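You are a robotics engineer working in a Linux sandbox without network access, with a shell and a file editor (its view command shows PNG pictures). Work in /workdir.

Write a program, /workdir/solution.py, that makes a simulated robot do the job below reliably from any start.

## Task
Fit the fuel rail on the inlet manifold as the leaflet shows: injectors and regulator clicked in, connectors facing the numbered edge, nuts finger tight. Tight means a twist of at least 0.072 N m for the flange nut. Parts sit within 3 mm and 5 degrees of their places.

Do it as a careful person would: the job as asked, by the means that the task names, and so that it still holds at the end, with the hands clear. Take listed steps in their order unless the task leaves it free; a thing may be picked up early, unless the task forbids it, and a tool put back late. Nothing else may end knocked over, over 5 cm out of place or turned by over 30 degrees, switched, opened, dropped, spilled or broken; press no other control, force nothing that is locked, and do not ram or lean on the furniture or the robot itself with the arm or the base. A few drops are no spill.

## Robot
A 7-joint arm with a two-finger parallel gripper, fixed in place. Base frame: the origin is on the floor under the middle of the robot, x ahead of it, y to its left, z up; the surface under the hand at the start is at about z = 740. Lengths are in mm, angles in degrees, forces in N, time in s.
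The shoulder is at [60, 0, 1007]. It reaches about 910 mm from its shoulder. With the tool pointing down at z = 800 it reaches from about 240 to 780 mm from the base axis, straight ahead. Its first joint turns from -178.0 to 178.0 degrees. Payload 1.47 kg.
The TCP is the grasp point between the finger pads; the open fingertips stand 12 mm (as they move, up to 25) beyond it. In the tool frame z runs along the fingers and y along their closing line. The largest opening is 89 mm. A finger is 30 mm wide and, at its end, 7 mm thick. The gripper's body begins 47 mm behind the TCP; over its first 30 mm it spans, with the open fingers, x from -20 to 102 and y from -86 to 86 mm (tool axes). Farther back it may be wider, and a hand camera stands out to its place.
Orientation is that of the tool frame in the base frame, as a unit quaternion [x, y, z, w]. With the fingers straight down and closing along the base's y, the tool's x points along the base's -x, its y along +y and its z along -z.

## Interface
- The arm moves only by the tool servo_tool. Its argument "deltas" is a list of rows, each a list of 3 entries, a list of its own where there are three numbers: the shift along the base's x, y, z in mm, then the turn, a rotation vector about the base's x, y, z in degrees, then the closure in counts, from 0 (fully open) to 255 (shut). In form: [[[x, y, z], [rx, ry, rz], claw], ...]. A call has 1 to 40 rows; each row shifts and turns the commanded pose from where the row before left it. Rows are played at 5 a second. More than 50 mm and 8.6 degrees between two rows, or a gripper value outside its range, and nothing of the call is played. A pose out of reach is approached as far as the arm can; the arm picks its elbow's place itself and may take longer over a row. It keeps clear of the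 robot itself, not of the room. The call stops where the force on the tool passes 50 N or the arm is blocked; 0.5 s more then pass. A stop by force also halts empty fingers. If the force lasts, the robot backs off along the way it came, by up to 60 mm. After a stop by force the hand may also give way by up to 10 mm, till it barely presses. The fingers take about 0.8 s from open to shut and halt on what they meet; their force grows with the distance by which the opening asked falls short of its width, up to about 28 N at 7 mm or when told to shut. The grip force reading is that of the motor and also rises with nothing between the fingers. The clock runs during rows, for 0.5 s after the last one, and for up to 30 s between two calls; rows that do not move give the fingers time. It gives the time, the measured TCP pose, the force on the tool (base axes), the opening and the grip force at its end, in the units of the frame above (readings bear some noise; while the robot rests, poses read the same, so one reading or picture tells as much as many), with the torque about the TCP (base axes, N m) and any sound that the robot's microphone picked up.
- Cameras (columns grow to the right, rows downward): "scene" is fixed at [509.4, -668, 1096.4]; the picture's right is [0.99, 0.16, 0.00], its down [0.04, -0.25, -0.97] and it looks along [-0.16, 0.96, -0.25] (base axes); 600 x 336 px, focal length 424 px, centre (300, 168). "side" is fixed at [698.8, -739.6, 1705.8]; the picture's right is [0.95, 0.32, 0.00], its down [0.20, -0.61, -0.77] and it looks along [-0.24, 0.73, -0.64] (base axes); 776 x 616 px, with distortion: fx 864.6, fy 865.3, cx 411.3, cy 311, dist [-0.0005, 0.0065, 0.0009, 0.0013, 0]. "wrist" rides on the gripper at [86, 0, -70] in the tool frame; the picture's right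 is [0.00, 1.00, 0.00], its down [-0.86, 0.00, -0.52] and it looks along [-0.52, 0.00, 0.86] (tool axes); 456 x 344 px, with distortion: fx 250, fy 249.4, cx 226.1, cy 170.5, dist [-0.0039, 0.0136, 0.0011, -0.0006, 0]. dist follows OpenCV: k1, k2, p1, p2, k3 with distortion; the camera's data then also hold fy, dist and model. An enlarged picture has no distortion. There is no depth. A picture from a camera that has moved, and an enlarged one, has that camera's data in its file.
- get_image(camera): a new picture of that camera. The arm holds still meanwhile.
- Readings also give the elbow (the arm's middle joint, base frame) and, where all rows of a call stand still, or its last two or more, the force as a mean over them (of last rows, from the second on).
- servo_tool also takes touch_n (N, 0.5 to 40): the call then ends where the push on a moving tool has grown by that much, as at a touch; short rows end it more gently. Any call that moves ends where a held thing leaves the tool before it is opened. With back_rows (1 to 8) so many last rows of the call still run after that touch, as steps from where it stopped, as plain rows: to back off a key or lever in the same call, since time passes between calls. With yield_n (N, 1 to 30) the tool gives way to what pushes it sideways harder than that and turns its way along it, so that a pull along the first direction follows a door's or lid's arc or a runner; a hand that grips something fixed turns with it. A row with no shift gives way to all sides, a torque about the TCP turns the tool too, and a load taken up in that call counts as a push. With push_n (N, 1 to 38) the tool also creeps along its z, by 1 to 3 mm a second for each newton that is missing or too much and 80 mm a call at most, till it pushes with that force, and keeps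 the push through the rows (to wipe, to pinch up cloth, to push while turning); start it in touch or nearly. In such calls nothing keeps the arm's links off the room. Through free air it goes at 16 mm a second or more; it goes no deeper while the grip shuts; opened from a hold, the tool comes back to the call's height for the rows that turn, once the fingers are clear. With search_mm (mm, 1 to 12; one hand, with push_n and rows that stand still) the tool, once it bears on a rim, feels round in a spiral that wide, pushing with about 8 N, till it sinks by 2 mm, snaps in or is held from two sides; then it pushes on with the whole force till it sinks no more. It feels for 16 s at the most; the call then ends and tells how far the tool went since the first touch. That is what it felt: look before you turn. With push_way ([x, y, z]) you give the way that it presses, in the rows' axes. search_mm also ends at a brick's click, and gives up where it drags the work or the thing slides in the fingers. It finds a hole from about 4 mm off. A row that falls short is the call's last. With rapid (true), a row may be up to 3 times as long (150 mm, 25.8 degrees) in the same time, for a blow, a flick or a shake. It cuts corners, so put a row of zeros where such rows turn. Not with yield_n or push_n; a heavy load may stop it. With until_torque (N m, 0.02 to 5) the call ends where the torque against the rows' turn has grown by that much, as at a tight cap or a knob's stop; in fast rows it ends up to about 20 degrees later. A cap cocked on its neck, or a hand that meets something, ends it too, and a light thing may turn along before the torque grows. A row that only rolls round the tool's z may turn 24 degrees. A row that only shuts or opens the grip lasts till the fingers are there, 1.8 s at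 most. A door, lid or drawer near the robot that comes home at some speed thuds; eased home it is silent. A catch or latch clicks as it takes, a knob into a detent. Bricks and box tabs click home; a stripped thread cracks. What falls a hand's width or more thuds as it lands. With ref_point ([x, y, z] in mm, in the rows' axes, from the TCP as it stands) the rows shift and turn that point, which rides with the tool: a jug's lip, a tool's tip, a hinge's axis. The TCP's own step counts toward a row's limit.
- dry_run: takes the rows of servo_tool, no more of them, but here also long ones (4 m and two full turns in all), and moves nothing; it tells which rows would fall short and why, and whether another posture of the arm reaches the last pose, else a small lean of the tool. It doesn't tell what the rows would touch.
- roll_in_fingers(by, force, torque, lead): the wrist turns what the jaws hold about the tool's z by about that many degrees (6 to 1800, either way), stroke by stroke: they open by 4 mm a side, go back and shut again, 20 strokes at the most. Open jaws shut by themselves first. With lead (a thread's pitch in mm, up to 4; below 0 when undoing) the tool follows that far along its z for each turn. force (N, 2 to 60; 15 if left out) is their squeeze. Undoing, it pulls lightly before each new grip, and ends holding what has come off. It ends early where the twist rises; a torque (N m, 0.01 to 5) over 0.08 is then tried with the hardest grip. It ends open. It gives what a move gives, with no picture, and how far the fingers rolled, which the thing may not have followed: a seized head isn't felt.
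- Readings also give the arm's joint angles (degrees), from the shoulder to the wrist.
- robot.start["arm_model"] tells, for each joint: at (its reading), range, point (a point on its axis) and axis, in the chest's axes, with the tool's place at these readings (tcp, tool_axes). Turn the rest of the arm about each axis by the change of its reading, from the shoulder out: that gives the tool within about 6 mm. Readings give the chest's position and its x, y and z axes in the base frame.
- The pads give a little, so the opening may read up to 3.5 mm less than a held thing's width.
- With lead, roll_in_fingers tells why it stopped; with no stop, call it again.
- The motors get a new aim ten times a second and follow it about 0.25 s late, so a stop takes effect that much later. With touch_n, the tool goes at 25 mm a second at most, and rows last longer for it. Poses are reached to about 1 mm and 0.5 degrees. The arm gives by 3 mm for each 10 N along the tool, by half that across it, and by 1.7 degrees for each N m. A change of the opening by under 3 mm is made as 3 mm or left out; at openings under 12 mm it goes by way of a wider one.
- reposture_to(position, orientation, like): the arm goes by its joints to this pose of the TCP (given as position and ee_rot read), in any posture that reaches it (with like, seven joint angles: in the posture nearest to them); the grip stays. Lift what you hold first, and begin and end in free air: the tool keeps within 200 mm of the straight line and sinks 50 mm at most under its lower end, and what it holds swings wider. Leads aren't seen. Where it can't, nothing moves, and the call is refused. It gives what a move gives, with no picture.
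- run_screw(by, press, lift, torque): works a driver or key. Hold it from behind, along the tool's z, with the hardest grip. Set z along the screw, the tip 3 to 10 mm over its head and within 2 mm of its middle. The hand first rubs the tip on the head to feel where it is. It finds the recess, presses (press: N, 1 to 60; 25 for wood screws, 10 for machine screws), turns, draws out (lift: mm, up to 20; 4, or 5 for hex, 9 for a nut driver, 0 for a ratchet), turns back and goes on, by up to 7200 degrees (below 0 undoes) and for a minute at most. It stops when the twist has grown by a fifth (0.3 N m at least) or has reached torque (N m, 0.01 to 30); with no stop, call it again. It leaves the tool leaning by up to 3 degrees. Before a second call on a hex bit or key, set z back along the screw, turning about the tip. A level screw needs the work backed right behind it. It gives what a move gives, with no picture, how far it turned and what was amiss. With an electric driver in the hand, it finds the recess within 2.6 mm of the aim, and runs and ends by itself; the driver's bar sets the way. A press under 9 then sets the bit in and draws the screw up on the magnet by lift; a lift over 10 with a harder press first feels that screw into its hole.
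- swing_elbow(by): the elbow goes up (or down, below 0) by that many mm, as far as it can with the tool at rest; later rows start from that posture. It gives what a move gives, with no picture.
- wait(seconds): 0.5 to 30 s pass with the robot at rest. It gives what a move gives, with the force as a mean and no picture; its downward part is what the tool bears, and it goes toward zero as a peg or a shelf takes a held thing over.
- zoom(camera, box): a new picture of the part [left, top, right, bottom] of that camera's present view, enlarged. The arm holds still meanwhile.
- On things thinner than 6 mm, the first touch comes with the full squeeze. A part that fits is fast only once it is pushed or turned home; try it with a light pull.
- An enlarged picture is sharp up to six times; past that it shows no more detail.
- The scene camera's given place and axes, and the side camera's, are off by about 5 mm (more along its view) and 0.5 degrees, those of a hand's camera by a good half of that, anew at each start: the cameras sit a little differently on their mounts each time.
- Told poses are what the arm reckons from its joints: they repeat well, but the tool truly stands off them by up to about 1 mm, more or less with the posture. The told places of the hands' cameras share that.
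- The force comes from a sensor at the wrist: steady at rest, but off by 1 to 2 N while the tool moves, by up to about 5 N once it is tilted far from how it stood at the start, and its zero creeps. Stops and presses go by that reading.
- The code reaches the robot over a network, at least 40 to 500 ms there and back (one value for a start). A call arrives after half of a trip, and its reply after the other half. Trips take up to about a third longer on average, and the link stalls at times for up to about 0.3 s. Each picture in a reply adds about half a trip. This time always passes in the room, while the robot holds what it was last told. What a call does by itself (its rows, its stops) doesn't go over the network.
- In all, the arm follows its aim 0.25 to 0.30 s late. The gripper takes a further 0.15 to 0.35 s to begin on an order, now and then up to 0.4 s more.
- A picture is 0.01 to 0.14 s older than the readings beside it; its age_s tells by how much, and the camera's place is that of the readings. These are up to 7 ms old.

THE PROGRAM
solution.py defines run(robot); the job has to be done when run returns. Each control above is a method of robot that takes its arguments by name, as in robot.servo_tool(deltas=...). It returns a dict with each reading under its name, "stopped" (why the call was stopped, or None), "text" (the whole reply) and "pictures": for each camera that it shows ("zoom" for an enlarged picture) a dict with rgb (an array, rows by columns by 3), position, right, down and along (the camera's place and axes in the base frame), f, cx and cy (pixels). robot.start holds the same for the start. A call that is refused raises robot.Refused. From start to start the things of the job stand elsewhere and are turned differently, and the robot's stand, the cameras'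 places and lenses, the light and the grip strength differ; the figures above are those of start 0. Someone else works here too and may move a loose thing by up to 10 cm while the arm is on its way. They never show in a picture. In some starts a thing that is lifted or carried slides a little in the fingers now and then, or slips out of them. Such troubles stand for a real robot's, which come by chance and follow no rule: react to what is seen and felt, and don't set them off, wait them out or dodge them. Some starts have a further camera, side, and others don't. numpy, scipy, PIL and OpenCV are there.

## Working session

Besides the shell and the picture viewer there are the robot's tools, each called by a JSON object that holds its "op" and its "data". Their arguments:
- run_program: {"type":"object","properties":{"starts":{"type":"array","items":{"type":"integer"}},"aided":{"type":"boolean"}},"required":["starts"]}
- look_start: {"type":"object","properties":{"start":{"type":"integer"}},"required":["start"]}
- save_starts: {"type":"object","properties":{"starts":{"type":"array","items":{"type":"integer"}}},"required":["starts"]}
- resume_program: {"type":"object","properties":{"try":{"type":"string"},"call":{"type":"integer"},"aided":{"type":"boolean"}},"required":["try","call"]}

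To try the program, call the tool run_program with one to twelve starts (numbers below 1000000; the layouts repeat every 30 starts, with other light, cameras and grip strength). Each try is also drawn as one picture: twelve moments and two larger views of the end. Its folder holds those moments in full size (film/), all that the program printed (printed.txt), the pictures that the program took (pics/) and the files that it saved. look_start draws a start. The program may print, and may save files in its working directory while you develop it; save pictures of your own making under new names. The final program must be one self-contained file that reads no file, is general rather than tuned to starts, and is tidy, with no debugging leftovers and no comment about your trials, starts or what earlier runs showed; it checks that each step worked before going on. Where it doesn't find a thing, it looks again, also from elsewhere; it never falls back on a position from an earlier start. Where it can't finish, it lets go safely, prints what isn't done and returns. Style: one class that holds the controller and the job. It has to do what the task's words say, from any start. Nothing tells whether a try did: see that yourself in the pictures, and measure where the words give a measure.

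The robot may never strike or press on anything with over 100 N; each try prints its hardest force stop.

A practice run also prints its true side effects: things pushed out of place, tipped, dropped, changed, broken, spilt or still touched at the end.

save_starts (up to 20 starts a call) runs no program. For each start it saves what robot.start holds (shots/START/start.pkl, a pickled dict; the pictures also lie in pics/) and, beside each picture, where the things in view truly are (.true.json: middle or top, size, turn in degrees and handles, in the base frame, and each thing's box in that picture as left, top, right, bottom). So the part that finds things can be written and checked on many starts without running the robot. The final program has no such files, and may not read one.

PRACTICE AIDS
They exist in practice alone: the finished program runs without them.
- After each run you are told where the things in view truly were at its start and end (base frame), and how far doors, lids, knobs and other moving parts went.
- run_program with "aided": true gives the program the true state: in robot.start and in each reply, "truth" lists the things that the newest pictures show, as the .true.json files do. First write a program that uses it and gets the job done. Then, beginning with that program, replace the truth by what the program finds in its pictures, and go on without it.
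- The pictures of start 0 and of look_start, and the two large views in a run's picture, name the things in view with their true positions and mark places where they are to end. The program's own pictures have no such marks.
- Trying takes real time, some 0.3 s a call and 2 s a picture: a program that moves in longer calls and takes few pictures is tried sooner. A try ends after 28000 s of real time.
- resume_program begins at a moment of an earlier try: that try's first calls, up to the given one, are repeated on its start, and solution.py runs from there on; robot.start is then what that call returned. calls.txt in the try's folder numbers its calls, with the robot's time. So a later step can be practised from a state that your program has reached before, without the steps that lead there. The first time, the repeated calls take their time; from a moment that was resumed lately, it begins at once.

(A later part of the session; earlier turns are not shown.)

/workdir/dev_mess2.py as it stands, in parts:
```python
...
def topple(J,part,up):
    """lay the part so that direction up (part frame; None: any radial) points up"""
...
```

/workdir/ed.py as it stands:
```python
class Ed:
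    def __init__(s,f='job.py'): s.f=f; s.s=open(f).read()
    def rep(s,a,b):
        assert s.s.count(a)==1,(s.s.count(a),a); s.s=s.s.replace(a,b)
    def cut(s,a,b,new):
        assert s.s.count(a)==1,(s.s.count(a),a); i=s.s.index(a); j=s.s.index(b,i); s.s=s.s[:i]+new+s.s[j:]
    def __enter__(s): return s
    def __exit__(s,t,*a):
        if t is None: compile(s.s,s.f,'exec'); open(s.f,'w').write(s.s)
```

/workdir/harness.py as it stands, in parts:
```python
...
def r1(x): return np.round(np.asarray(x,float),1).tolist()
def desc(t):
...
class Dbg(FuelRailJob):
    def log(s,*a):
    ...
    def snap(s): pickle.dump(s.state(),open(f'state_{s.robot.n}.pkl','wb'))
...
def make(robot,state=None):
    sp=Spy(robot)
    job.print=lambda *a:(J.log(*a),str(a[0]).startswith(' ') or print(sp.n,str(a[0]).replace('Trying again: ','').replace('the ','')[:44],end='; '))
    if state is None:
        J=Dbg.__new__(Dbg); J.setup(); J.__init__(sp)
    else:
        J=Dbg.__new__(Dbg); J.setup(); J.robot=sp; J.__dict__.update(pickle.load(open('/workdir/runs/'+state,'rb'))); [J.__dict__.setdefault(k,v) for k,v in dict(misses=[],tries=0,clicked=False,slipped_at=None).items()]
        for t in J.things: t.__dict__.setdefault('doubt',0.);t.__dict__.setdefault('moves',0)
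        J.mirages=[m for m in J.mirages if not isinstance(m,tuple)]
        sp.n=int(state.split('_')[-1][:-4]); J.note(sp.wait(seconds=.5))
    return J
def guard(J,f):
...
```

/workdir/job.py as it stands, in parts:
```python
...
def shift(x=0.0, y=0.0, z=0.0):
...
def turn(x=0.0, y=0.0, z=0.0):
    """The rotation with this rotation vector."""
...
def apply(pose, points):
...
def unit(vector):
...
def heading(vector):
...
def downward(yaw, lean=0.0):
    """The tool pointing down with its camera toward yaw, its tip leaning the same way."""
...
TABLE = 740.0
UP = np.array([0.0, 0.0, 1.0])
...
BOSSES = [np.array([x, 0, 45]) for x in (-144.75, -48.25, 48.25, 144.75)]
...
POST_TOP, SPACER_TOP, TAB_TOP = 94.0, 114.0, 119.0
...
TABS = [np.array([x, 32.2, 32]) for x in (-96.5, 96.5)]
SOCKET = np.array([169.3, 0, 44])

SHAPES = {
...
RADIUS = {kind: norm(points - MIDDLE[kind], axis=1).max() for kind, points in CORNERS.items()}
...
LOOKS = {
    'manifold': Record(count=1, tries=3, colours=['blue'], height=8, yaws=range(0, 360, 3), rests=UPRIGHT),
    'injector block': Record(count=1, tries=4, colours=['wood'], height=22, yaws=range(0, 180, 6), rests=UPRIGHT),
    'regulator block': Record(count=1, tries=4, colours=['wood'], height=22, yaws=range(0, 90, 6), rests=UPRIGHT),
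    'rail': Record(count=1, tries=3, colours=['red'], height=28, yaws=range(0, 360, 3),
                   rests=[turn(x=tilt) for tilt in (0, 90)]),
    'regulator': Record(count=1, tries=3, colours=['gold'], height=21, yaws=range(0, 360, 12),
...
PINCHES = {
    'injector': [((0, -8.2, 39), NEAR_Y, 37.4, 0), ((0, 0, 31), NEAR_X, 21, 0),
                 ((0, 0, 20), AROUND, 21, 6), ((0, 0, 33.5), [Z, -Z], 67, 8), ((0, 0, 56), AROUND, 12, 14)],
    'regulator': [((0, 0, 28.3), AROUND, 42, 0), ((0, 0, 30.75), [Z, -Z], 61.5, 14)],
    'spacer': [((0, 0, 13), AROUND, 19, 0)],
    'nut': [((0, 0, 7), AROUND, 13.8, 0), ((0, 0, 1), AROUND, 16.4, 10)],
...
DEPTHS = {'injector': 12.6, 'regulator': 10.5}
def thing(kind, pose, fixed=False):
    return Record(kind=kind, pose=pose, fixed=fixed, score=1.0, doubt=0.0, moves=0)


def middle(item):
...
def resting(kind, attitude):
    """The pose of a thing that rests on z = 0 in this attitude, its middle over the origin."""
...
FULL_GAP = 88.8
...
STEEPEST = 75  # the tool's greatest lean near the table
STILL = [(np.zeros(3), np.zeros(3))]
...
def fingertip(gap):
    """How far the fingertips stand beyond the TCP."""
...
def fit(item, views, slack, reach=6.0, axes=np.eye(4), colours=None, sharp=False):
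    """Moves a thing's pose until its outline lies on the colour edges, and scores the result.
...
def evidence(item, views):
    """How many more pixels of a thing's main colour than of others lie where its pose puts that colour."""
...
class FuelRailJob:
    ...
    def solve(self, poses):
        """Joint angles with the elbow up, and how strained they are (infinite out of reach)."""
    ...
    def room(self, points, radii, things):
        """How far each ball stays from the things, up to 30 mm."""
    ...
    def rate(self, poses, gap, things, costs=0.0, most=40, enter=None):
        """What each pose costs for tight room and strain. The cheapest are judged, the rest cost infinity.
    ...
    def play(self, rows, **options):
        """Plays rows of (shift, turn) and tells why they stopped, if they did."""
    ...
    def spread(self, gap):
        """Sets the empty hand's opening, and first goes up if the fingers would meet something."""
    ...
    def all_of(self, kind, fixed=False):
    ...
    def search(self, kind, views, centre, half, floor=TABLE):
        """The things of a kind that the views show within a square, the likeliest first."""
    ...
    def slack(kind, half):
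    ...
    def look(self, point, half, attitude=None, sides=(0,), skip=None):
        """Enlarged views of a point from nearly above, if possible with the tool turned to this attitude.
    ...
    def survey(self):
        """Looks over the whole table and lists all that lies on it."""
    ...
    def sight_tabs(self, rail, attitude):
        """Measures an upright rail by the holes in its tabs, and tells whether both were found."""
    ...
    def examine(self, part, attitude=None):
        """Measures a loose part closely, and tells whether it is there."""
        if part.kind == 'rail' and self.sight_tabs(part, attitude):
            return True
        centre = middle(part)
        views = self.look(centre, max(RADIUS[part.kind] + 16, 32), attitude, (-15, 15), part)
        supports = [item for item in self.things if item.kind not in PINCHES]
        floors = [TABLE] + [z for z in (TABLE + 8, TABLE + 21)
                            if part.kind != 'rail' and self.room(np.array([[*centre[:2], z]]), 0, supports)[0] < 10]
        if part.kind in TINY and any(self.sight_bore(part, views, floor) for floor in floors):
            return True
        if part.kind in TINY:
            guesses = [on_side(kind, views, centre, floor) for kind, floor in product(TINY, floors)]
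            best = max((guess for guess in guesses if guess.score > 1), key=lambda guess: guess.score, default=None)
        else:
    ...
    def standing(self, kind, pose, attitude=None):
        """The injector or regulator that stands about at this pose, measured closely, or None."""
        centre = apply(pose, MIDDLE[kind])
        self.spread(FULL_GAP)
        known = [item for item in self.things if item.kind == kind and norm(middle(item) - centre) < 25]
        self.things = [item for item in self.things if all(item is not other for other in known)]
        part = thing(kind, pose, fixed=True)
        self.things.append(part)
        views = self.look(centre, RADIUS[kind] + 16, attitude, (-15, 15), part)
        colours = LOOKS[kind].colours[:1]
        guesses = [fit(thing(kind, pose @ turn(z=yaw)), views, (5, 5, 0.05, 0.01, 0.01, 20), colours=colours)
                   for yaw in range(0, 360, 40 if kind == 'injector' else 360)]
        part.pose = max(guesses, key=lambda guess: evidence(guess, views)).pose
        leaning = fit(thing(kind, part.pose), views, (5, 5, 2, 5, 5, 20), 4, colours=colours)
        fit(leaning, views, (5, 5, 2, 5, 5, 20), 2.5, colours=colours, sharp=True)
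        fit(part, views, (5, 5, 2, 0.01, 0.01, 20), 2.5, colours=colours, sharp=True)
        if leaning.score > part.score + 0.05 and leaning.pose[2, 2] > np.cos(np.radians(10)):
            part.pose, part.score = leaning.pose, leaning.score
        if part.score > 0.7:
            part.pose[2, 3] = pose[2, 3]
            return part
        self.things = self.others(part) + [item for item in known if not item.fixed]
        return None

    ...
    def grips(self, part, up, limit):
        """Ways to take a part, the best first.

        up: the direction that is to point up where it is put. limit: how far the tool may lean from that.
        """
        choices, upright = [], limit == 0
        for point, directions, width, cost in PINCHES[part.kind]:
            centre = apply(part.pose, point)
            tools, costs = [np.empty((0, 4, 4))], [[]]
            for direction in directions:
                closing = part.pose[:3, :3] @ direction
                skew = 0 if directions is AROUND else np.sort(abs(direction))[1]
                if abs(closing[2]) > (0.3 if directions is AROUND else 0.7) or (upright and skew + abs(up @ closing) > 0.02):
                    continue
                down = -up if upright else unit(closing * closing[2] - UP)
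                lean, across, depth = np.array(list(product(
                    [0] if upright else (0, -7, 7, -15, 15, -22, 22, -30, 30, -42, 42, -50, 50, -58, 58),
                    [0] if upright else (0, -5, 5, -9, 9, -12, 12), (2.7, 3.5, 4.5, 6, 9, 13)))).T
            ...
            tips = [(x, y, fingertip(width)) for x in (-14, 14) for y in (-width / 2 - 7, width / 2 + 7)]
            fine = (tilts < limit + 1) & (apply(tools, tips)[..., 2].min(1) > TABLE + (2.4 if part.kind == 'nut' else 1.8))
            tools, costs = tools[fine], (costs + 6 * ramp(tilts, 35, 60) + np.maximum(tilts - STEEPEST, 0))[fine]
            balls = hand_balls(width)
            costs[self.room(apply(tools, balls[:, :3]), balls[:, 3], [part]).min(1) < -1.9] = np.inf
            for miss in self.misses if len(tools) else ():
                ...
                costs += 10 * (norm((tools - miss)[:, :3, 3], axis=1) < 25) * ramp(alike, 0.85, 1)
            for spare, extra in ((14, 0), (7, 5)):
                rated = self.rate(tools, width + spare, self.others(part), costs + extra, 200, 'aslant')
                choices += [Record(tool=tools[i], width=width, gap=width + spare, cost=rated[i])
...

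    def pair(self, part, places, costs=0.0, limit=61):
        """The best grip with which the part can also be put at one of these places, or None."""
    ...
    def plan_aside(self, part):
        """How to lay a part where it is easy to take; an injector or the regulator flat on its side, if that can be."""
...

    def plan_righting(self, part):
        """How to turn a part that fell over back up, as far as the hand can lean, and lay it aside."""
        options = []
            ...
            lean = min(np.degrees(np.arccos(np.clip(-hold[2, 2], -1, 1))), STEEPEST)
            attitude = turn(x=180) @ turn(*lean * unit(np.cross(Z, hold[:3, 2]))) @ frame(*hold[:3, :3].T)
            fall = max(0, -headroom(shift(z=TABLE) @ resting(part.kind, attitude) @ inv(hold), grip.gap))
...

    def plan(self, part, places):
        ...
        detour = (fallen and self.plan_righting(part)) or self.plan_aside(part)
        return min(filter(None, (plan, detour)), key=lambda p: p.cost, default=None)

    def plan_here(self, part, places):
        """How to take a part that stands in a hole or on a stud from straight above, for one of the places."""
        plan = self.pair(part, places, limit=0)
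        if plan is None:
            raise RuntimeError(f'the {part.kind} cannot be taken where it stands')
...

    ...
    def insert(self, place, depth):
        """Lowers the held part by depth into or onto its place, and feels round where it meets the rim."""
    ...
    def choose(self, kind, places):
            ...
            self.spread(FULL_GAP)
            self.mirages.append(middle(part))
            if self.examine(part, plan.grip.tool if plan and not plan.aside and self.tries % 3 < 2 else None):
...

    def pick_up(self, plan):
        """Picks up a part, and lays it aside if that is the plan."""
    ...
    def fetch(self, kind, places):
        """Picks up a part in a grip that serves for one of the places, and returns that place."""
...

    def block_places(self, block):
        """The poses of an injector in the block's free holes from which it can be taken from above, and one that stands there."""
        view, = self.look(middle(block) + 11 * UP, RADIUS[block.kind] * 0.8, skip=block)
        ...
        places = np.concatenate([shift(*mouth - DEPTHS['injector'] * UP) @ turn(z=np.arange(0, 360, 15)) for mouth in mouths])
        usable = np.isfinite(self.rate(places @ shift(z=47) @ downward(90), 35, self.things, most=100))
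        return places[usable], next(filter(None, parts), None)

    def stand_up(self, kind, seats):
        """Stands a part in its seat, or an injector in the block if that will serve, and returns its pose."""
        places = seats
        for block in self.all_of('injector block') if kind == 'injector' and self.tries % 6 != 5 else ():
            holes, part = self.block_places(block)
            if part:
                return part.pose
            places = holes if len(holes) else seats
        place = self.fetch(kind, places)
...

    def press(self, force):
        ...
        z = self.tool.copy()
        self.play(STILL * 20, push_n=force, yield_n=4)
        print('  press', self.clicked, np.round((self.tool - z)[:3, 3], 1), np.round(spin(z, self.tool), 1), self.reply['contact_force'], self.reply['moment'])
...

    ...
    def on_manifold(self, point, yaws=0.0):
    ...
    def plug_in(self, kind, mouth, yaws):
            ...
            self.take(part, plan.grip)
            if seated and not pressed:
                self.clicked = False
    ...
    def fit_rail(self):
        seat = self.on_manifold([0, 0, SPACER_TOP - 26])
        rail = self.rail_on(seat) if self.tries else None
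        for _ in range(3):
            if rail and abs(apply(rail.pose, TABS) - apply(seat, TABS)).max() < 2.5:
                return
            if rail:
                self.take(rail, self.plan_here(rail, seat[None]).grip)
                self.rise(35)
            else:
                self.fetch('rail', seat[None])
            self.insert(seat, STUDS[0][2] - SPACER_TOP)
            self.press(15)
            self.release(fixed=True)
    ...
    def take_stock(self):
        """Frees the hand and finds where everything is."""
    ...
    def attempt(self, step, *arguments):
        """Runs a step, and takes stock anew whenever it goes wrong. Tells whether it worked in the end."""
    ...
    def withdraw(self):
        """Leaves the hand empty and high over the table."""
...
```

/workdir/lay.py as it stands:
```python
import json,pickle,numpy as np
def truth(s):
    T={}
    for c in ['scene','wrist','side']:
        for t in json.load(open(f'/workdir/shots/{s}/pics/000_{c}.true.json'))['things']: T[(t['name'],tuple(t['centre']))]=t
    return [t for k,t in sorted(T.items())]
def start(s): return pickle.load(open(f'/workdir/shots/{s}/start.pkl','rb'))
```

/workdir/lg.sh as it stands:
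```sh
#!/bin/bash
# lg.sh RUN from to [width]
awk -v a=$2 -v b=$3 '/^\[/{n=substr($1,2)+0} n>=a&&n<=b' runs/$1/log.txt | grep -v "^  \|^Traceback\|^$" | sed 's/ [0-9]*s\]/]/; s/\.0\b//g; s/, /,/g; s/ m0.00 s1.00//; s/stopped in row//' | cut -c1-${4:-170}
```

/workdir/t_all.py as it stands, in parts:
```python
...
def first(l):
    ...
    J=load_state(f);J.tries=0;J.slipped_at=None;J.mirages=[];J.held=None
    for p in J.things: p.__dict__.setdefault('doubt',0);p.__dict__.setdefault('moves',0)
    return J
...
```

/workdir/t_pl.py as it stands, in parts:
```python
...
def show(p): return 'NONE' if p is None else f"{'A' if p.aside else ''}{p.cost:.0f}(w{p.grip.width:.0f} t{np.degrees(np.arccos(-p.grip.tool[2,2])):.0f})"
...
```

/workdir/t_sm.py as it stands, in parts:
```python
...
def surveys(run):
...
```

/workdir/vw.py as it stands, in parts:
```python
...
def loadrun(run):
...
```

```bash
cd /workdir; cat > /tmp/e.py <<'E'
from ed import Ed
with Ed() as e:
    e.rep("rests=[turn(x=tilt) for tilt in (0, 90)]),","rests=[turn(), turn(x=90), turn(y=-1.9) @ turn(x=180)]),")
    e.rep("SOCKET = np.array([169.3, 0, 44])","SOCKET = np.array([169.3, 0, 44])\nRAIL_SEAT = (0, 0, SPACER_TOP - 26)")
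    e.rep("seat = self.on_manifold([0, 0, SPACER_TOP - 26])","seat = self.on_manifold(RAIL_SEAT)")
    # examine
    e.rep('''        if part.kind == 'rail' and self.sight_tabs(part, attitude):
            return True
        centre = middle(part)
        views = self.look(centre, max(RADIUS[part.kind] + 16, 32), attitude, (-15, 15), part)
''','''        self.spread(FULL_GAP)
        centre = middle(part)
        if part.kind != 'rail':
            views = self.look(centre, max(RADIUS[part.kind] + 16, 32), attitude, (-15, 15), part)
        elif self.sight_tabs(part, attitude):
            return True
        else:
            views = [view for x in (-110, 90) for view in self.look(apply(part.pose, (x, 0, 22)), 120, attitude, (-15, 15), part)]
''')
    e.rep("            self.spread(FULL_GAP)\n            self.mirages.append","            self.mirages.append")
    # grips: wide opening as a last resort
    e.rep("""            for spare, extra in ((14, 0), (7, 5)):
""","""            for spare, extra in openings:
""")
    e.rep("""        choices, upright = [], limit == 0
""","""        choices, upright = [], limit == 0
        openings = ((30, 0), (20, 3)) if part.askew else ((14, 0), (7, 5))
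""")
    e.rep("score=1.0, doubt=0.0, moves=0)","score=1.0, doubt=0.0, moves=0, askew=False)")
    e.rep("for point, directions, width, cost in PINCHES[part.kind]:\n","for point, directions, width, cost in PINCHES[part.kind]:\n            if width + openings[0][0] > FULL_GAP:\n                continue\n")
    e.cut("    def plan_righting(self, part):","            attitude = turn(x=180) @ turn(*lean",'''    def plan_askew(self, part):
        """How to lay aside an injector that can only be taken askew, so that the closing fingers turn it."""
        centre, plans = middle(part), []
        for yaw in (20, -20):
            turned = thing(part.kind, shift(*centre) @ turn(z=yaw) @ shift(*-centre) @ part.pose)
            turned.askew = True
            plan = self.plan_aside(turned)
            if plan:
                plan.part, plan.place = part, plan.place @ inv(turned.pose) @ part.pose
                plans.append(plan)
        return min(plans, key=lambda plan: plan.cost, default=None)

    def plan_righting(self, part):
        """How to turn a part that fell over back up, as far as the hand can lean, and lay it aside.

        A rail on its back is first turned onto its side.
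        """
        options, top = [], Y if part.kind == 'rail' and part.pose[2, 2] < -0.5 else Z
        for grip in self.grips(part, part.pose[:3, :3] @ top, 180):
            hold = inv(grip.tool) @ part.pose
            up = hold[:3, :3] @ top
            lean = min(np.degrees(np.arccos(np.clip(-up[2], -1, 1))), STEEPEST)
''')
    e.rep("turn(*lean * unit(np.cross(Z, hold[:3, 2])))","turn(*lean * unit(np.cross(Z, up)))")
    e.rep("""        return min(filter(None, (plan, detour)), key=lambda p: p.cost, default=None)
""","""        if not plan and not detour and part.kind == 'injector':
            return self.plan_askew(part)
        return min(filter(None, (plan, detour)), key=lambda p: p.cost, default=None)
""")
    e.rep('''from straight above, for one of the places."""
        plan = self.pair(part, places, limit=0)
''','''from above, for one of the places."""
        plan = self.pair(part, places, limit=0) or (self.pair(part, places, limit=31) if part.kind in DEPTHS else None)
''')
    e.rep("self.play(STILL * 20, push_n=force, yield_n=4)","self.play(STILL * 20, push_n=force, push_way=[0, 0, -1], yield_n=4)")
    # block
    e.rep('''    def block_places(self, block):
''','''    def clear_front(self):
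        """Lays aside the nuts and the regulator where the fitted rail would be in the hand's way."""
        for part in self.all_of('nut') + self.all_of('spacer') + self.all_of('regulator'):
            near = self.room(middle(part)[None], RADIUS[part.kind], [self.manifold])[0] < 20
            if near and part.doubt < 20 and self.examine(part):
                self.things.append(thing('rail', self.on_manifold(RAIL_SEAT), fixed=True))
                easy = any(grip.cost < 28 for grip in self.grips(part, UP, 61))
                self.things.pop()
                plan = not easy and self.plan_aside(part)
                if plan:
                    self.pick_up(plan)

    def block_places(self, block, seat):
''')
    e.rep('''        usable = np.isfinite(self.rate(places @ shift(z=47) @ downward(90), 35, self.things, most=100))
''','''        farther = shift(*20 * unit((places[:, :3, 3] - self.shoulder) * [1, 1, 0]).T) @ places
        usable = np.zeros(len(places), bool)
        for hold in shift(z=50) @ downward(np.array([90, -90])):
            strain = self.solve(farther @ hold)[1] + self.solve(seat[None] @ hold)[1]
            usable |= np.isfinite(self.rate(places @ hold, 35, self.things, strain, len(places), 'straight'))
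''')
    e.rep('''        """Stands a part in its seat, or an injector in the block if that will serve, and returns its pose."""
        places = seats
''','''        """Stands a part in its seat, however turned, or an injector in the block if that serves. Returns its pose."""
        places = seats[0] @ turn(z=np.arange(-120, 121, 15)) if kind == 'injector' else seats
''')
    e.rep("holes, part = self.block_places(block)","holes, part = self.block_places(block, seats[0])")
    e.rep("places = holes if len(holes) else seats","places = holes if len(holes) else places")
    e.rep("            if seated and not pressed:","            if seated and not pressed and abs(error) < 10:")
    # rail
    e.rep("""            if rail and abs(apply(rail.pose, TABS) - apply(seat, TABS)).max() < 2.5:
                return
            if rail:
""","""            if rail:
                off = apply(rail.pose, TABS) - apply(seat, TABS)
                if abs(off[:, :2]).max() < 2.5 and off[:, 2].max() < 2.5:
                    return
""")
    e.rep("""            else:
                self.fetch('rail', seat[None])
""","""            else:
                if self.tries < 4:
                    self.clear_front()
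                self.fetch('rail', seat[None])
""")
E
PYTHONPATH=. python3 /tmp/e.py; sed -i "s/p.__dict__.setdefault('doubt',0);p.__dict__.setdefault('moves',0)/p.__dict__.setdefault('doubt',0);p.__dict__.setdefault('moves',0);p.__dict__.setdefault('askew',False)/" t_all.py t_pl.py; sed -i "s/t.__dict__.setdefault('moves',0)/t.__dict__.setdefault('moves',0);t.__dict__.setdefault('askew',False)/" harness.py
cat > t_c.py <<'E'
from t_d import *
J=first(24);p=J.all_of('injector')[0];t0=time.time()
pl=J.plan(p,J.on_manifold(BOSSES[0]-12.6*UP,np.arange(-120,121,15.)));print(show(pl),pl.grip.gap,pl.grip.cost,np.round(J.solve(pl.grip.tool[None])[0]),time.time()-t0,r1(apply(inv(p.pose),apply(pl.grip.tool,(0,0,fingertip(pl.grip.width))))),np.round(inv(p.pose)@pl.grip.tool,2)[:3,:3])
for J,W,T in surveys('027_start79'):
    t=[t for t in T if t['name']=='fuel rail'][0]
    J.things=[t for t in J.things if t.fixed]
    F=J.search('rail',W,J.manifold.pose[:3,3],750)
    print(t['centre'],t['yaw'],t['tilt'],desc(F[0]),[round(evidence(fit(thing('rail',P),W,J.slack('rail',750),reach=20),W)) for P in [shift(*middle(F[0])[:2],TABLE)@turn(z=heading(F[0].pose[:3,0])+y)@resting('rail',r) for r in LOOKS['rail'].rests for y in (0,180)]],flush=True)
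    if t['tilt']==90: break
E
time python3 t_c.py
```

```text
A62(w37 t43) 67.4 22.244554325900765 [[ 54.  84.  -1.  26. -41.  45.  82.]] 5.892592668533325 [-5.9, -8.5, 31.0] [[-0.66  0.18  0.73]
 [-0.15  0.92 -0.35]
 [-0.74 -0.34 -0.58]]
[396.0, 230.0, 762.0] 145.0 0 rail@[406.2, 242.3, 762.0] ax[0.0, 0.0, 1.0] yaw145.4 m0.74 s0.85 [10009, 7121, 7216, 6577, 7900, 7825]
[380.0, 322.0, 755.0] -45.0 178 rail@[390.6, 335.5, 756.3] ax[0.02, -0.02, -1.0] yaw-45.6 m0.80 s0.79 [7977, 8031, 7543, 6568, 9675, 7045]
[510.0, 137.0, 755.0] -46.0 178 rail@[520.7, 149.6, 756.3] ax[0.02, -0.02, -1.0] yaw-45.7 m0.81 s0.82 [6811, 6781, 6682, 5637, 8492, 5863]
[512.0, 137.0, 755.0] -46.0 178 rail@[522.1, 149.9, 756.3] ax[0.02, -0.02, -1.0] yaw-45.8 m0.80 s0.80 [8369, 8502, 8002, 6871, 10437, 6843]
[512.0, 137.0, 755.0] -46.0 178 rail@[522.3, 149.3, 756.2] ax[0.02, -0.02, -1.0] yaw-45.9 m0.81 s0.78 [5064, 5340, 5027, 3901, 6257, 4046]
[545.0, 170.0, 767.0] -43.0 90 rail@[545.4, 173.0, 751.0] ax[-0.69, -0.73, -0.0] yaw-43.3 m0.78 s0.80 [7803, 6970, 9899, 6737, 8077, 7089]
real	0m22.276s
user	0m21.680s
sys	0m0.472s
```

```bash
cd /workdir; cat > dev_rail.py <<'E'
import sys; sys.path.insert(0,'/workdir')
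from dev_mess2 import *
def run(robot):
    J=make(robot);s=int(os.getcwd().split('start')[-1])
    if s>=79: return guard(J,J.run)
    def go():
        J.take_stock()
        for up in (Y,-Z)[:1+s%2]:
            rail,=J.all_of('rail');assert J.examine(rail);topple(J,rail,up);J.spread(FULL_GAP);J.survey()
        J.snap()
        seat=J.on_manifold(RAIL_SEAT)
        def step():
            J.fetch('rail',seat[None]);J.log('HELD',desc(thing('rail',J.tool@J.held.grip)))
        print(J.attempt(step));J.withdraw()
    guard(J,go)
E
cp dev_rail.py solution.py
```

```text
(no output)
```

{"op": "run_program", "data": {"starts": [84,88,89,67,72,73,77], "aided": true}}

```text
start 84: the program ran to its end; ended at 1391 s after 485 calls; force stops 0; side effects: none; picture: runs/030_start84/film.png
truly, at the start (base frame, mm): fuel rail middle [388.0, 409.0, 762.0], turned -90.0 degrees; rail spacer middle [329.0, 260.0, 750.0], turned 95.0 degrees; rail spacer middle [515.0, -74.0, 750.0], turned 149.0 degrees; fuel injector middle [624.0, 624.0, 750.0], turned -110.0 degrees; fuel injector middle [464.0, 371.0, 750.0], turned 25.0 degrees; fuel injector middle [467.0, 495.0, 750.0], turned -176.0 degrees; fuel injector middle [449.0, 569.0, 750.0], turned 146.0 degrees; pressure regulator middle [374.0, 15.0, 761.0], turned -4.0 degrees; flange nut middle [705.0, 5.0, 745.0], turned 84.0 degrees; flange nut middle [481.0, -17.0, 745.0], turned -33.0 degrees
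truly, at the end (base frame, mm): fuel rail middle [536.0, 364.0, 850.0], turned -90.0 degrees; rail spacer middle [553.0, 255.0, 843.0], turned 95.0 degrees; rail spacer middle [553.0, 446.0, 843.0], turned -152.0 degrees; fuel injector middle [513.0, 206.0, 806.0], turned -91.0 degrees; fuel injector middle [513.0, 494.0, 806.0], turned -92.0 degrees; fuel injector middle [513.0, 302.0, 806.0], turned -90.0 degrees; fuel injector middle [513.0, 398.0, 806.0], turned -92.0 degrees; pressure regulator middle [521.0, 182.0, 892.0], turned -94.0 degrees; flange nut middle [553.0, 446.0, 864.0], turned 81.0 degrees; flange nut middle [553.0, 254.0, 864.0], turned -22.0 degrees; regulator block middle [600.0, 20.0, 751.0], turned -90.0 degrees
485 All parts are fitted.; real 932 calls 485 pics 97 cpu 148

start 88: the program ran to its end; ended at 1671 s after 623 calls; force stops 0; side effects: none; picture: runs/030_start88/film.png
truly, at the start (base frame, mm): fuel rail middle [259.0, 254.0, 762.0], turned -39.0 degrees; rail spacer middle [806.0, 61.0, 750.0], turned 45.0 degrees; rail spacer middle [676.0, 374.0, 750.0], turned 106.0 degrees; fuel injector middle [60.0, 665.0, 750.0], turned 156.0 degrees; fuel injector middle [200.0, 766.0, 750.0], turned -162.0 degrees; fuel injector middle [91.0, 593.0, 750.0], turned -84.0 degrees; fuel injector middle [214.0, 446.0, 751.0], turned -160.0 degrees; pressure regulator middle [536.0, 29.0, 761.0], turned -13.0 degrees; flange nut middle [585.0, -22.0, 745.0], turned -173.0 degrees; flange nut middle [619.0, 42.0, 745.0], turned 128.0 degrees; regulator block middle [693.0, 155.0, 751.0], turned -45.0 degrees
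truly, at the end (base frame, mm): fuel rail middle [405.0, 354.0, 850.0], turned -45.0 degrees; rail spacer middle [495.0, 288.0, 843.0], turned -149.0 degrees; rail spacer middle [358.0, 424.0, 843.0], turned -159.0 degrees; fuel injector middle [364.0, 361.0, 806.0], turned -45.0 degrees; fuel injector middle [432.0, 293.0, 806.0], turned -45.0 degrees; fuel injector middle [296.0, 429.0, 806.0], turned -46.0 degrees; fuel injector middle [500.0, 226.0, 806.0], turned -46.0 degrees; pressure regulator middle [523.0, 214.0, 892.0], turned 134.0 degrees; flange nut middle [494.0, 288.0, 864.0], turned -164.0 degrees; flange nut middle [359.0, 423.0, 864.0], turned 169.0 degrees; regulator block middle [693.0, 155.0, 751.0], turned -45.0 degrees
66 injector slipped.; 112 injector slipped.; 623 All parts are fitted.; real 1100 calls 623 pics 131 cpu 201

start 89: the program ran to its end; ended at 1356 s after 496 calls; force stops 0; side effects: none; picture: runs/030_start89/film.png
truly, at the start (base frame, mm): fuel rail middle [440.0, 75.0, 762.0], turned -46.0 degrees; rail spacer middle [509.0, 156.0, 750.0], turned -94.0 degrees; rail spacer middle [660.0, -137.0, 750.0], turned -54.0 degrees; fuel injector middle [111.0, 549.0, 750.0], turned -157.0 degrees; fuel injector middle [402.0, 213.0, 750.0], turned 33.0 degrees; fuel injector middle [289.0, 561.0, 750.0], turned 149.0 degrees; fuel injector middle [190.0, 368.0, 750.0], turned -15.0 degrees; pressure regulator middle [791.0, 1.0, 761.0], turned 41.0 degrees; flange nut middle [392.0, 285.0, 745.0], turned 162.0 degrees; flange nut middle [617.0, -94.0, 745.0], turned -172.0 degrees; injector block middle [219.0, 488.0, 751.0], turned -45.0 degrees
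truly, at the end (base frame, mm): fuel rail middle [475.0, 283.0, 850.0], turned -45.0 degrees; rail spacer middle [565.0, 216.0, 843.0], turned 56.0 degrees; rail spacer middle [429.0, 352.0, 843.0], turned 7.0 degrees; fuel injector middle [435.0, 291.0, 806.0], turned -44.0 degrees; fuel injector middle [367.0, 358.0, 806.0], turned -45.0 degrees; fuel injector middle [571.0, 155.0, 806.0], turned -44.0 degrees; fuel injector middle [503.0, 223.0, 806.0], turned -44.0 degrees; pressure regulator middle [594.0, 144.0, 892.0], turned 113.0 degrees; flange nut middle [429.0, 353.0, 864.0], turned 153.0 degrees; flange nut middle [565.0, 217.0, 864.0], turned -157.0 degrees; regulator block middle [764.0, 85.0, 751.0], turned -45.0 degrees; fuel rail leaflet middle [679.0, 384.0, 873.0], turned -43.0 degrees
496 All parts are fitted.; real 853 calls 496 pics 100 cpu 106

start 67: the program ran to its end; ended at 208 s after 86 calls; force stops 0; side effects: none; picture: runs/030_start67/film.png
truly, at the start (base frame, mm): fuel rail middle [457.0, -62.0, 762.0], turned -100.0 degrees; rail spacer middle [672.0, -292.0, 750.0], turned 34.0 degrees; rail spacer middle [668.0, -240.0, 750.0], turned -82.0 degrees; fuel injector middle [622.0, 238.0, 750.0], turned 57.0 degrees; fuel injector middle [363.0, 204.0, 750.0], turned 89.0 degrees; fuel injector middle [386.0, 352.0, 750.0], turned -111.0 degrees; fuel injector middle [635.0, 185.0, 750.0], turned 16.0 degrees; pressure regulator middle [476.0, -325.0, 761.0], turned 28.0 degrees; flange nut middle [435.0, -331.0, 745.0], turned -166.0 degrees; flange nut middle [551.0, -453.0, 745.0], turned -37.0 degrees; injector block middle [500.0, 290.0, 751.0], turned -90.0 degrees
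truly, at the end (base frame, mm): fuel rail middle [410.0, -321.0, 754.0], turned -73.0 degrees; rail spacer middle [672.0, -292.0, 750.0], turned 34.0 degrees; fuel injector middle [622.0, 238.0, 750.0], turned 57.0 degrees; fuel injector middle [363.0, 204.0, 750.0], turned 89.0 degrees; fuel injector middle [386.0, 352.0, 750.0], turned -111.0 degrees; fuel injector middle [635.0, 185.0, 750.0], turned 16.0 degrees; pressure regulator middle [476.0, -325.0, 761.0], turned 28.0 degrees; flange nut middle [440.0, -279.0, 745.0], turned -176.0 degrees; flange nut middle [551.0, -453.0, 745.0], turned -37.0 degrees; regulator block middle [600.0, -380.0, 751.0], turned -90.0 degrees
^^^^^^^^^^^^^^^^^^^^^^^^^^^^^^
  File "/workdir/job.py", line 1328, in back_out
    raise RuntimeError(why)
RuntimeError: the fingers missed the rail

real 170 calls 86 pics 29 cpu 45

start 72: the program ran to its end; ended at 231 s after 90 calls; force stops 0; side effects: none; picture: runs/030_start72/film.png
truly, at the start (base frame, mm): fuel rail middle [352.0, -33.0, 762.0], turned -89.0 degrees; rail spacer middle [286.0, -239.0, 750.0], turned 129.0 degrees; rail spacer middle [419.0, -111.0, 750.0], turned 43.0 degrees; fuel injector middle [380.0, 8.0, 750.0], turned -6.0 degrees; fuel injector middle [259.0, 108.0, 750.0], turned 118.0 degrees; fuel injector middle [366.0, 370.0, 750.0], turned -21.0 degrees; fuel injector middle [500.0, 411.0, 750.0], turned -7.0 degrees; pressure regulator middle [442.0, -335.0, 761.0], turned -124.0 degrees; flange nut middle [313.0, -348.0, 745.0], turned 156.0 degrees; flange nut middle [577.0, -419.0, 745.0], turned -69.0 degrees; regulator block middle [526.0, -333.0, 751.0], turned -66.0 degrees
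truly, at the end (base frame, mm): fuel rail middle [347.0, -343.0, 762.0], turned 83.0 degrees; rail spacer middle [286.0, -239.0, 750.0], turned 129.0 degrees; rail spacer middle [419.0, -111.0, 750.0], turned 43.0 degrees; fuel injector middle [380.0, 8.0, 750.0], turned -6.0 degrees; fuel injector middle [259.0, 108.0, 750.0], turned 118.0 degrees; fuel injector middle [366.0, 370.0, 750.0], turned -21.0 degrees; fuel injector middle [500.0, 411.0, 750.0], turned -7.0 degrees; pressure regulator middle [442.0, -335.0, 761.0], turned -124.0 degrees; flange nut middle [313.0, -348.0, 745.0], turned 156.0 degrees; flange nut middle [577.0, -419.0, 745.0], turned -69.0 degrees; regulator block middle [526.0, -333.0, 751.0], turned -66.0 degrees
True
real 180 calls 90 pics 26 cpu 41

start 73: the program ran to its end; ended at 917 s after 383 calls; force stops 0; side effects: none; picture: runs/030_start73/film.png
truly, at the start (base frame, mm): fuel rail middle [379.0, 193.0, 762.0], turned -46.0 degrees; rail spacer middle [638.0, 6.0, 750.0], turned 32.0 degrees; rail spacer middle [850.0, 128.0, 750.0], turned -50.0 degrees; fuel injector middle [332.0, 671.0, 750.0], turned 179.0 degrees; fuel injector middle [217.0, 686.0, 750.0], turned 137.0 degrees; fuel injector middle [309.0, 393.0, 761.0], turned -82.0 degrees; fuel injector middle [503.0, 465.0, 750.0], turned -18.0 degrees; pressure regulator middle [465.0, 175.0, 760.0], turned -31.0 degrees; flange nut middle [562.0, 6.0, 745.0], turned 86.0 degrees; flange nut middle [496.0, -4.0, 745.0], turned 172.0 degrees
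truly, at the end (base frame, mm): fuel rail middle [245.0, 339.0, 755.0], turned -69.0 degrees; rail spacer middle [638.0, 6.0, 750.0], turned 32.0 degrees; rail spacer middle [850.0, 128.0, 750.0], turned -50.0 degrees; fuel injector middle [332.0, 671.0, 750.0], turned 179.0 degrees; fuel injector middle [217.0, 686.0, 750.0], turned 137.0 degrees; fuel injector middle [295.0, 453.0, 750.0], turned -78.0 degrees; fuel injector middle [503.0, 465.0, 750.0], turned -18.0 degrees; pressure regulator middle [465.0, 175.0, 760.0], turned -31.0 degrees; flange nut middle [562.0, 6.0, 745.0], turned 86.0 degrees; flange nut middle [496.0, -4.0, 745.0], turned 172.0 degrees; injector block middle [277.0, 610.0, 751.0], turned -50.0 degrees
178 rail is not where it was seen.; 213 fingers met something beside part.; 248 fingers met something beside part.; 284 fingers met something beside part.; 341 rail is not where it was seen.; True
real 657 calls 383 pics 110 cpu 208

start 77: the program ran to its end; ended at 3291 s after 1489 calls; force stops 0; side effects: none; picture: runs/030_start77/film.png
truly, at the start (base frame, mm): fuel rail middle [315.0, -144.0, 762.0], turned 78.0 degrees; rail spacer middle [300.0, -398.0, 750.0], turned -39.0 degrees; rail spacer middle [420.0, -234.0, 750.0], turned 154.0 degrees; fuel injector middle [400.0, 315.0, 750.0], turned -115.0 degrees; fuel injector middle [552.0, 362.0, 750.0], turned 44.0 degrees; fuel injector middle [563.0, 261.0, 750.0], turned 170.0 degrees; fuel injector middle [319.0, 203.0, 750.0], turned 119.0 degrees; pressure regulator middle [446.0, -392.0, 761.0], turned 88.0 degrees; flange nut middle [628.0, -380.0, 745.0], turned 80.0 degrees; flange nut middle [605.0, -323.0, 745.0], turned -142.0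 degrees; injector block middle [476.0, 243.0, 751.0], turned -91.0 degrees
truly, at the end (base frame, mm): fuel rail middle [355.0, -322.0, 767.0], turned 95.0 degrees; rail spacer middle [289.0, -409.0, 750.0], turned -34.0 degrees; rail spacer middle [397.0, -63.0, 750.0], turned -24.0 degrees; fuel injector middle [400.0, 315.0, 750.0], turned -115.0 degrees; fuel injector middle [552.0, 362.0, 750.0], turned 44.0 degrees; fuel injector middle [563.0, 261.0, 750.0], turned 170.0 degrees; fuel injector middle [319.0, 203.0, 750.0], turned 119.0 degrees; pressure regulator middle [438.0, -382.0, 760.0], turned 115.0 degrees; flange nut middle [628.0, -380.0, 745.0], turned 80.0 degrees; flange nut middle [605.0, -323.0, 745.0], turned -142.0 degrees; regulator block middle [516.0, -432.0, 751.0], turned -115.0 degrees
194 rail does not come to lie where it can be ta; 310 rail does not come to lie where it can be ta; 427 rail does not come to lie where it can be ta; 543 rail does not come to lie where it can be ta; 661 rail does not come to lie where it can be ta; 780 rail does not come to lie where it can be ta; 901 rail does not come to lie where it can be ta; 1022 rail does not come to lie where it can be ta; 1136 rail does not come to lie where it can be ta; 1253 rail does not come to lie where it can be ta; 1368 rail does not come to lie where it can be ta; 1483 rail does not come to lie where it can be ta; False
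real 1958 calls 1489 pics 374 cpu 471
```

```bash
cd /workdir; for r in 67 72 73; do echo == $r; ./lg.sh 030_start$r 30 400 200| grep -v "survey\|Traceback"; done; echo == 77; ./lg.sh 030_start77 30 200 200 | grep -v survey
```

```text
== 67
[36] examine True rail@[442,-57.8,761.8] ax[0,0,1] yaw-100.1 m0.79 s0.85 T[-0.9,-1.4,0.2] y-100 t0
[36] topple rail residual 15 hover 16.62213481068011
[41] take rail gap 22.8 w 22 cost 3 z [0.09,0.49,-0.87] err [-0.4,-0.1,0.1]
[46] put_down [0.7,-0.9,-7.1]
[78] examine True rail@[397.4,-324.7,762] ax[0,0,1] yaw-72.8 m0.71 s0.49 T[-2.8,-1.1,-8] y-73 t38
[78] topple rail residual 54.99873041987868 hover 0
RuntimeError: the fingers missed the rail
== 72
[43] examine True rail@[335.3,-31.5,761.3] ax[0,0,1] yaw-89.3 m0.77 s0.79 T[0.6,-1.7,0.7] y-89 t0
[43] topple rail residual 15 hover 16.62213481068011
[48] take rail gap 22.9 w 22 cost 5.2 z [-0.01,0.5,-0.87] err [-0.1,-0.3,0.5]
[53] put_down [-0,-0.6,-7.8]
[76] examine True rail@[378.8,-329.2,761.7] ax[0,0,1] yaw-66.8 m0.80 s0.83 T[1.4,-1.2,0.3] y-67 t0
[76]   plan 8.7 False
[81] take rail gap 22.9 w 22 cost 7.3 z [-0,0,-1] err [0.4,-0.2,0.2]
[82] HELD rail@[378.4,-328.8,803.7] ax[0,0,1] yaw-66.6
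[88] put_down [0.3,-0.2,-0.2]
== 73
[38] examine True rail@[366.7,184,761.6] ax[0,0,1] yaw-46.5 m0.75 s0.83 T[0.7,-2.1,0.4] y-46 t0
[38] topple rail residual 15 hover 16.622134810680222
[43] take rail gap 22.8 w 22 cost 2.9 z [-0.34,0.36,-0.87] err [0.3,0.2,0.2]
[49] put_down [0.8,-1.2,-8.5]
[77] examine True rail@[248.7,365.8,751] ax[0.82,0.57,-0] yaw124.5 m0.81 s0.76 T[-0.7,1.2,-0.1] y125 t90
[77] topple rail residual 15 hover 6.483744706880088
[82] take rail gap 19.9 w 20 cost 11.4 z [-0.28,0.41,-0.87] err [0.1,0.5,0.3]
[87] put_down [-0.1,-0.1,-7.6]
[115] examine True rail@[146.4,428.4,756.3] ax[-0.01,0.03,-1] yaw115.6 m0.81 s0.84 T[-0.9,0.6,-1.3] y116 t178
[115]   plan 58.8 True
[120] take rail gap 22.8 w 22 cost 26.4 z [0.22,-0.45,-0.87] err [-0.4,0.3,0.9]
[125] put_down [-0.1,0.2,-7.5]
[136] examine True rail@[318.9,220,756.3] ax[0,0.03,-1] yaw82.6 T[1.1,0.1,6.7] y82 t172
[136]   plan 58.6 True
[141] take rail gap 22.8 w 22 cost 23.7 z [-0.05,-0.37,-0.93] err [-0.4,-0.3,0]
[146] put_down [-0.1,-0.5,-7.8]
[158] examine True rail@[129.7,409.2,756.3] ax[0.03,-0.01,-1] yaw-21.8 T[1.3,-1.3,-1.3] y-22 t178
[158]   plan 57.4 True
[163] take rail gap 22.8 w 22 cost 28.7 z [-0.71,0.28,-0.64] err [-0.2,0.1,0.7]
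[168] put_down [0.1,0.6,39.9]
[178] examine False rail@[358,236.4,830.7] ax[0.91,0.38,-0.15] yaw110.9 T[-15.6,-64.1,-86.2] y67 t172
[178] Trying again: the rail is not where it was seen.
[207] examine True rail@[333.2,177.8,756.2] ax[0.01,0.03,-1] yaw66.6 m0.77 s0.53 T[-1.9,-1.4,3.8] y67 t172
[207]   plan 57.8 True
[213] Trying again: the fingers met something beside the part.
[242] examine True rail@[333.2,177.9,756.2] ax[0.01,0.03,-1] yaw66.5 m0.73 s0.43 T[-2,-0.5,3.8] y67 t172
[242]   plan 59.2 True
[248] Trying again: the fingers met something beside the part.
[278] examine True rail@[333.5,178.1,756.2] ax[0.01,0.03,-1] yaw66.4 m0.72 s0.51 T[-2.3,-0.7,3.8] y67 t172
[278]   plan 60.3 True
[284] Trying again: the fingers met something beside the part.
[319] examine True rail@[332.1,178.5,756.2] ax[0.01,0.03,-1] yaw67.4 m0.72 s0.44 T[-0.9,-1.3,3.8] y67 t172
[319]   plan 61.2 True
[324] take rail gap 23.1 w 22 cost 41.4 z [-0.19,-0.46,-0.87] err [0.7,0.3,0.7]
[330] put_down [-0.2,0.7,-6.4]
[341] examine False rail@[302.2,293.3,779.5] ax[0.82,0.53,-0.22] yaw121.2 T[54.7,26.6,-29.1] y111 t166
[341] Trying again: the rail is not where it was seen.
[367] examine True rail@[335.9,342.2,762.1] ax[0,0,1] yaw-68.6 m0.84 s0.59 T[10.1,-28.1,3.9] y111 t166
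[367]   plan 12.5 False
[372] take rail gap 22.8 w 22 cost 11.3 z [0,-0,-1] err [0.7,0.3,-0.4]
[373] HELD rail@[335.8,342.9,804.8] ax[0,0,1] yaw-68.2
[380] put_down [-0.2,0.9,-8.9]
== 77
[39] examine True rail@[330,-148.2,761.8] ax[0,0,1] yaw78.2 m0.84 s0.76 T[0.8,0.9,0.2] y78 t0
[39] topple rail residual 15 hover 17.139772900888147
[44] take rail gap 22.8 w 22 cost 4.4 z [0.1,0.49,-0.87] err [0.3,0.3,-0.2]
[49] put_down [0,-0.5,-7]
[76] examine True rail@[341.9,-304.6,751] ax[1,0.03,-0] yaw91.5 m0.82 s0.70 T[1.1,1.6,-0.1] y91 t90
[76] topple rail residual 15 hover 4.5404289999301
[81] take rail gap 20 w 20 cost 8.1 z [-0.01,0.5,-0.87] err [0.1,-0.1,-0]
[86] put_down [0.9,-0.4,-4.9]
[113] examine True rail@[337.5,-267.1,756.3] ax[-0,0.03,-1] yaw94.9 m0.78 s0.79 T[-0.5,0.7,-1.3] y95 t178
[113]   plan 56 True
[118] take rail gap 22.8 w 22 cost 24 z [-0.04,0.5,-0.87] err [0.8,-0,-1]
[123] put_down [0.5,-0.2,-5.7]
[134] examine True rail@[376.4,-351.2,751] ax[0.94,0.33,-0] yaw109.2 T[0.6,1.2,-0.1] y109 t90
[134]   plan 57 True
[139] take rail gap 20 w 20 cost 29 z [-0.16,0.47,-0.87] err [0.2,-0.1,0.3]
[144] put_down [-0,-0.3,-8]
[160] examine True rail@[352.1,-210.3,751] ax[1,0.07,0] yaw94.3 T[0.9,1.3,-0.1] y94 t90
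[160]   plan 56.2 True
[165] take rail gap 20 w 20 cost 29.1 z [-0.04,0.5,-0.87] err [0.8,0.6,0.8]
[170] put_down [0.3,0.3,-7.6]
[184] examine True rail@[384.7,-450.1,751] ax[1,0.06,0] yaw93.6 T[1.3,1.1,-0.1] y94 t90
[184]   plan 56.6 True
[189] take rail gap 20 w 20 cost 29.1 z [-0.03,0.5,-0.87] err [0.2,-0,0.3]
[194] put_down [0.2,-0.3,-7.4]
[194] Trying again: the rail does not come to lie where it can be taken.
```

```bash
cd /workdir; python3 - <<'E'
from t_all import *
J,V=loadrun('030_start72')
for n,r in J.calls:
    if 78<=n<=90: print(n,r['position'],r['contact_force'],r['moment'],r['finger_gap'])
E
```

```text
78 [377.5, -324.6, 819.9] [0.0, 0.1, 0.1] [-0.01, -0.02, 0.01] 35.7
79 [377.3, -325.1, 799.2] [0.0, -0.2, 0.1] [0.04, -0.03, 0.01] 35.7
80 [377.2, -325.2, 777.6] [0.4, 0.0, 0.4] [-0.01, 0.05, 0.01] 35.7
81 [377.4, -325.2, 777.8] [0.8, 0.0, 0.3] [-0.12, 0.02, -0.01] 22.9
82 [376.8, -325.0, 819.8] [0.3, 0.1, -3.4] [0.05, 0.06, 0.0] 22.9
83 [376.8, -325.0, 819.7] [0.1, 0.1, -3.4] [0.05, 0.05, 0.01] 22.9
84 [377.1, -325.2, 849.7] [0.5, -0.1, -3.4] [0.08, 0.08, 0.01] 22.9
85 [361.8, -350.4, 824.0] [0.1, 0.1, -3.2] [-0.09, 0.0, 0.0] 22.9
86 [362.1, -351.2, 777.8] [-0.1, 0.3, -2.5] [-0.24, 0.03, -0.03] 22.9
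87 [362.1, -351.3, 777.8] [-0.1, -0.1, 0.3] [0.01, -0.03, 0.0] 35.7
88 [361.5, -350.9, 822.8] [0.3, -0.2, 0.2] [0.02, 0.03, 0.01] 35.7
89 [361.6, -350.9, 822.6] [0.2, -0.2, 0.2] [0.02, 0.01, 0.02] 88.8
90 [360.1, -349.3, 1086.0] [0.0, 0.0, -0.1] [-0.02, -0.01, 0.03] 88.8
```

```bash
cd /workdir; python3 - <<'E'
from t_all import *
J,V=loadrun('030_start73')
for n,r in J.calls:
    if 163<=n<=168 or 210<=n<=213 or 121<=n<=125: print(n,r['position'],r['contact_force'],r['moment'],r['finger_gap'],r1(r['joint angles']),str(r['stopped'])[:50])
E
```

```text
121 [138.6, 444.2, 819.9] [-1.0, 0.2, -3.2] [-0.02, -0.08, 0.06] 22.8 [82.4, 27.9, 5.1, 104.3, -16.4, 75.6, -20.2] None
122 [275.8, 242.5, 842.9] [-1.6, 0.0, -3.4] [-0.06, 0.05, 0.01] 22.8 [93.1, 4.0, -2.3, 163.2, -85.9, 75.2, 77.1] None
123 [275.8, 242.0, 790.8] [-1.2, -0.4, -3.5] [-0.04, 0.04, 0.08] 22.8 [96.4, 19.4, -5.3, 158.2, -87.8, 73.5, 87.3] None
124 [278.5, 241.5, 792.9] [3.3, -1.4, 6.2] [-0.05, 0.38, 0.11] 34.3 [96.0, 18.4, -5.8, 158.6, -88.3, 73.0, 86.7] None
125 [276.2, 241.0, 834.9] [-1.6, -0.2, -3.3] [-0.05, 0.05, 0.05] 36.4 [95.9, 6.6, -5.1, 162.5, -86.1, 75.0, 78.5] None
163 [152.2, 400.2, 771.6] [0.1, 0.2, 1.5] [-0.11, -0.19, 0.08] 22.8 [45.8, 22.9, 9.9, 132.4, 57.4, 56.6, -149.2] None
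164 [152.4, 400.3, 813.2] [-0.2, 0.7, -2.6] [-0.09, -0.16, 0.07] 22.8 [45.1, 16.1, 10.1, 133.5, 55.3, 60.5, -144.3] None
165 [336.2, 253.0, 843.7] [-1.3, -0.2, -3.6] [0.0, 0.07, 0.14] 22.8 [68.3, 20.0, 9.8, 138.2, -69.3, 85.4, -110.2] None
166 [336.2, 253.4, 838.1] [-0.8, -0.3, -2.7] [0.14, -0.05, 0.02] 23.1 [68.3, 21.0, 9.8, 137.9, -69.7, 85.2, -108.7] stopped in row 5: the force on the tool changed by
167 [336.3, 253.6, 838.0] [-1.6, 0.2, 0.0] [-0.04, -0.01, 0.1] 35.7 [68.3, 21.1, 9.9, 137.8, -69.6, 85.2, -109.4] None
168 [336.4, 252.8, 882.6] [-1.2, 0.0, -0.1] [-0.04, -0.03, 0.11] 35.7 [67.7, 13.0, 10.9, 139.7, -68.0, 86.9, -115.4] None
210 [340.2, 193.5, 799.1] [-0.7, 0.4, 0.7] [-0.02, -0.09, 0.07] 35.7 [27.7, 13.7, 14.5, 130.3, -16.6, 65.2, -13.1] None
211 [340.4, 193.2, 785.7] [-0.5, 0.3, 1.3] [0.02, -0.08, 0.04] 35.7 [27.7, 15.5, 14.3, 130.7, -17.4, 63.1, -12.3] stopped in row 7: the force on the tool changed by
212 [340.4, 193.2, 785.7] [-0.5, 0.1, 1.1] [0.01, -0.07, 0.04] 35.7 [27.7, 15.5, 14.3, 130.7, -17.4, 63.1, -12.3] None
213 [340.0, 193.9, 819.8] [-0.2, 0.5, 0.4] [-0.04, -0.02, 0.03] 35.7 [27.3, 11.2, 15.0, 129.6, -15.3, 68.5, -14.7] None
```

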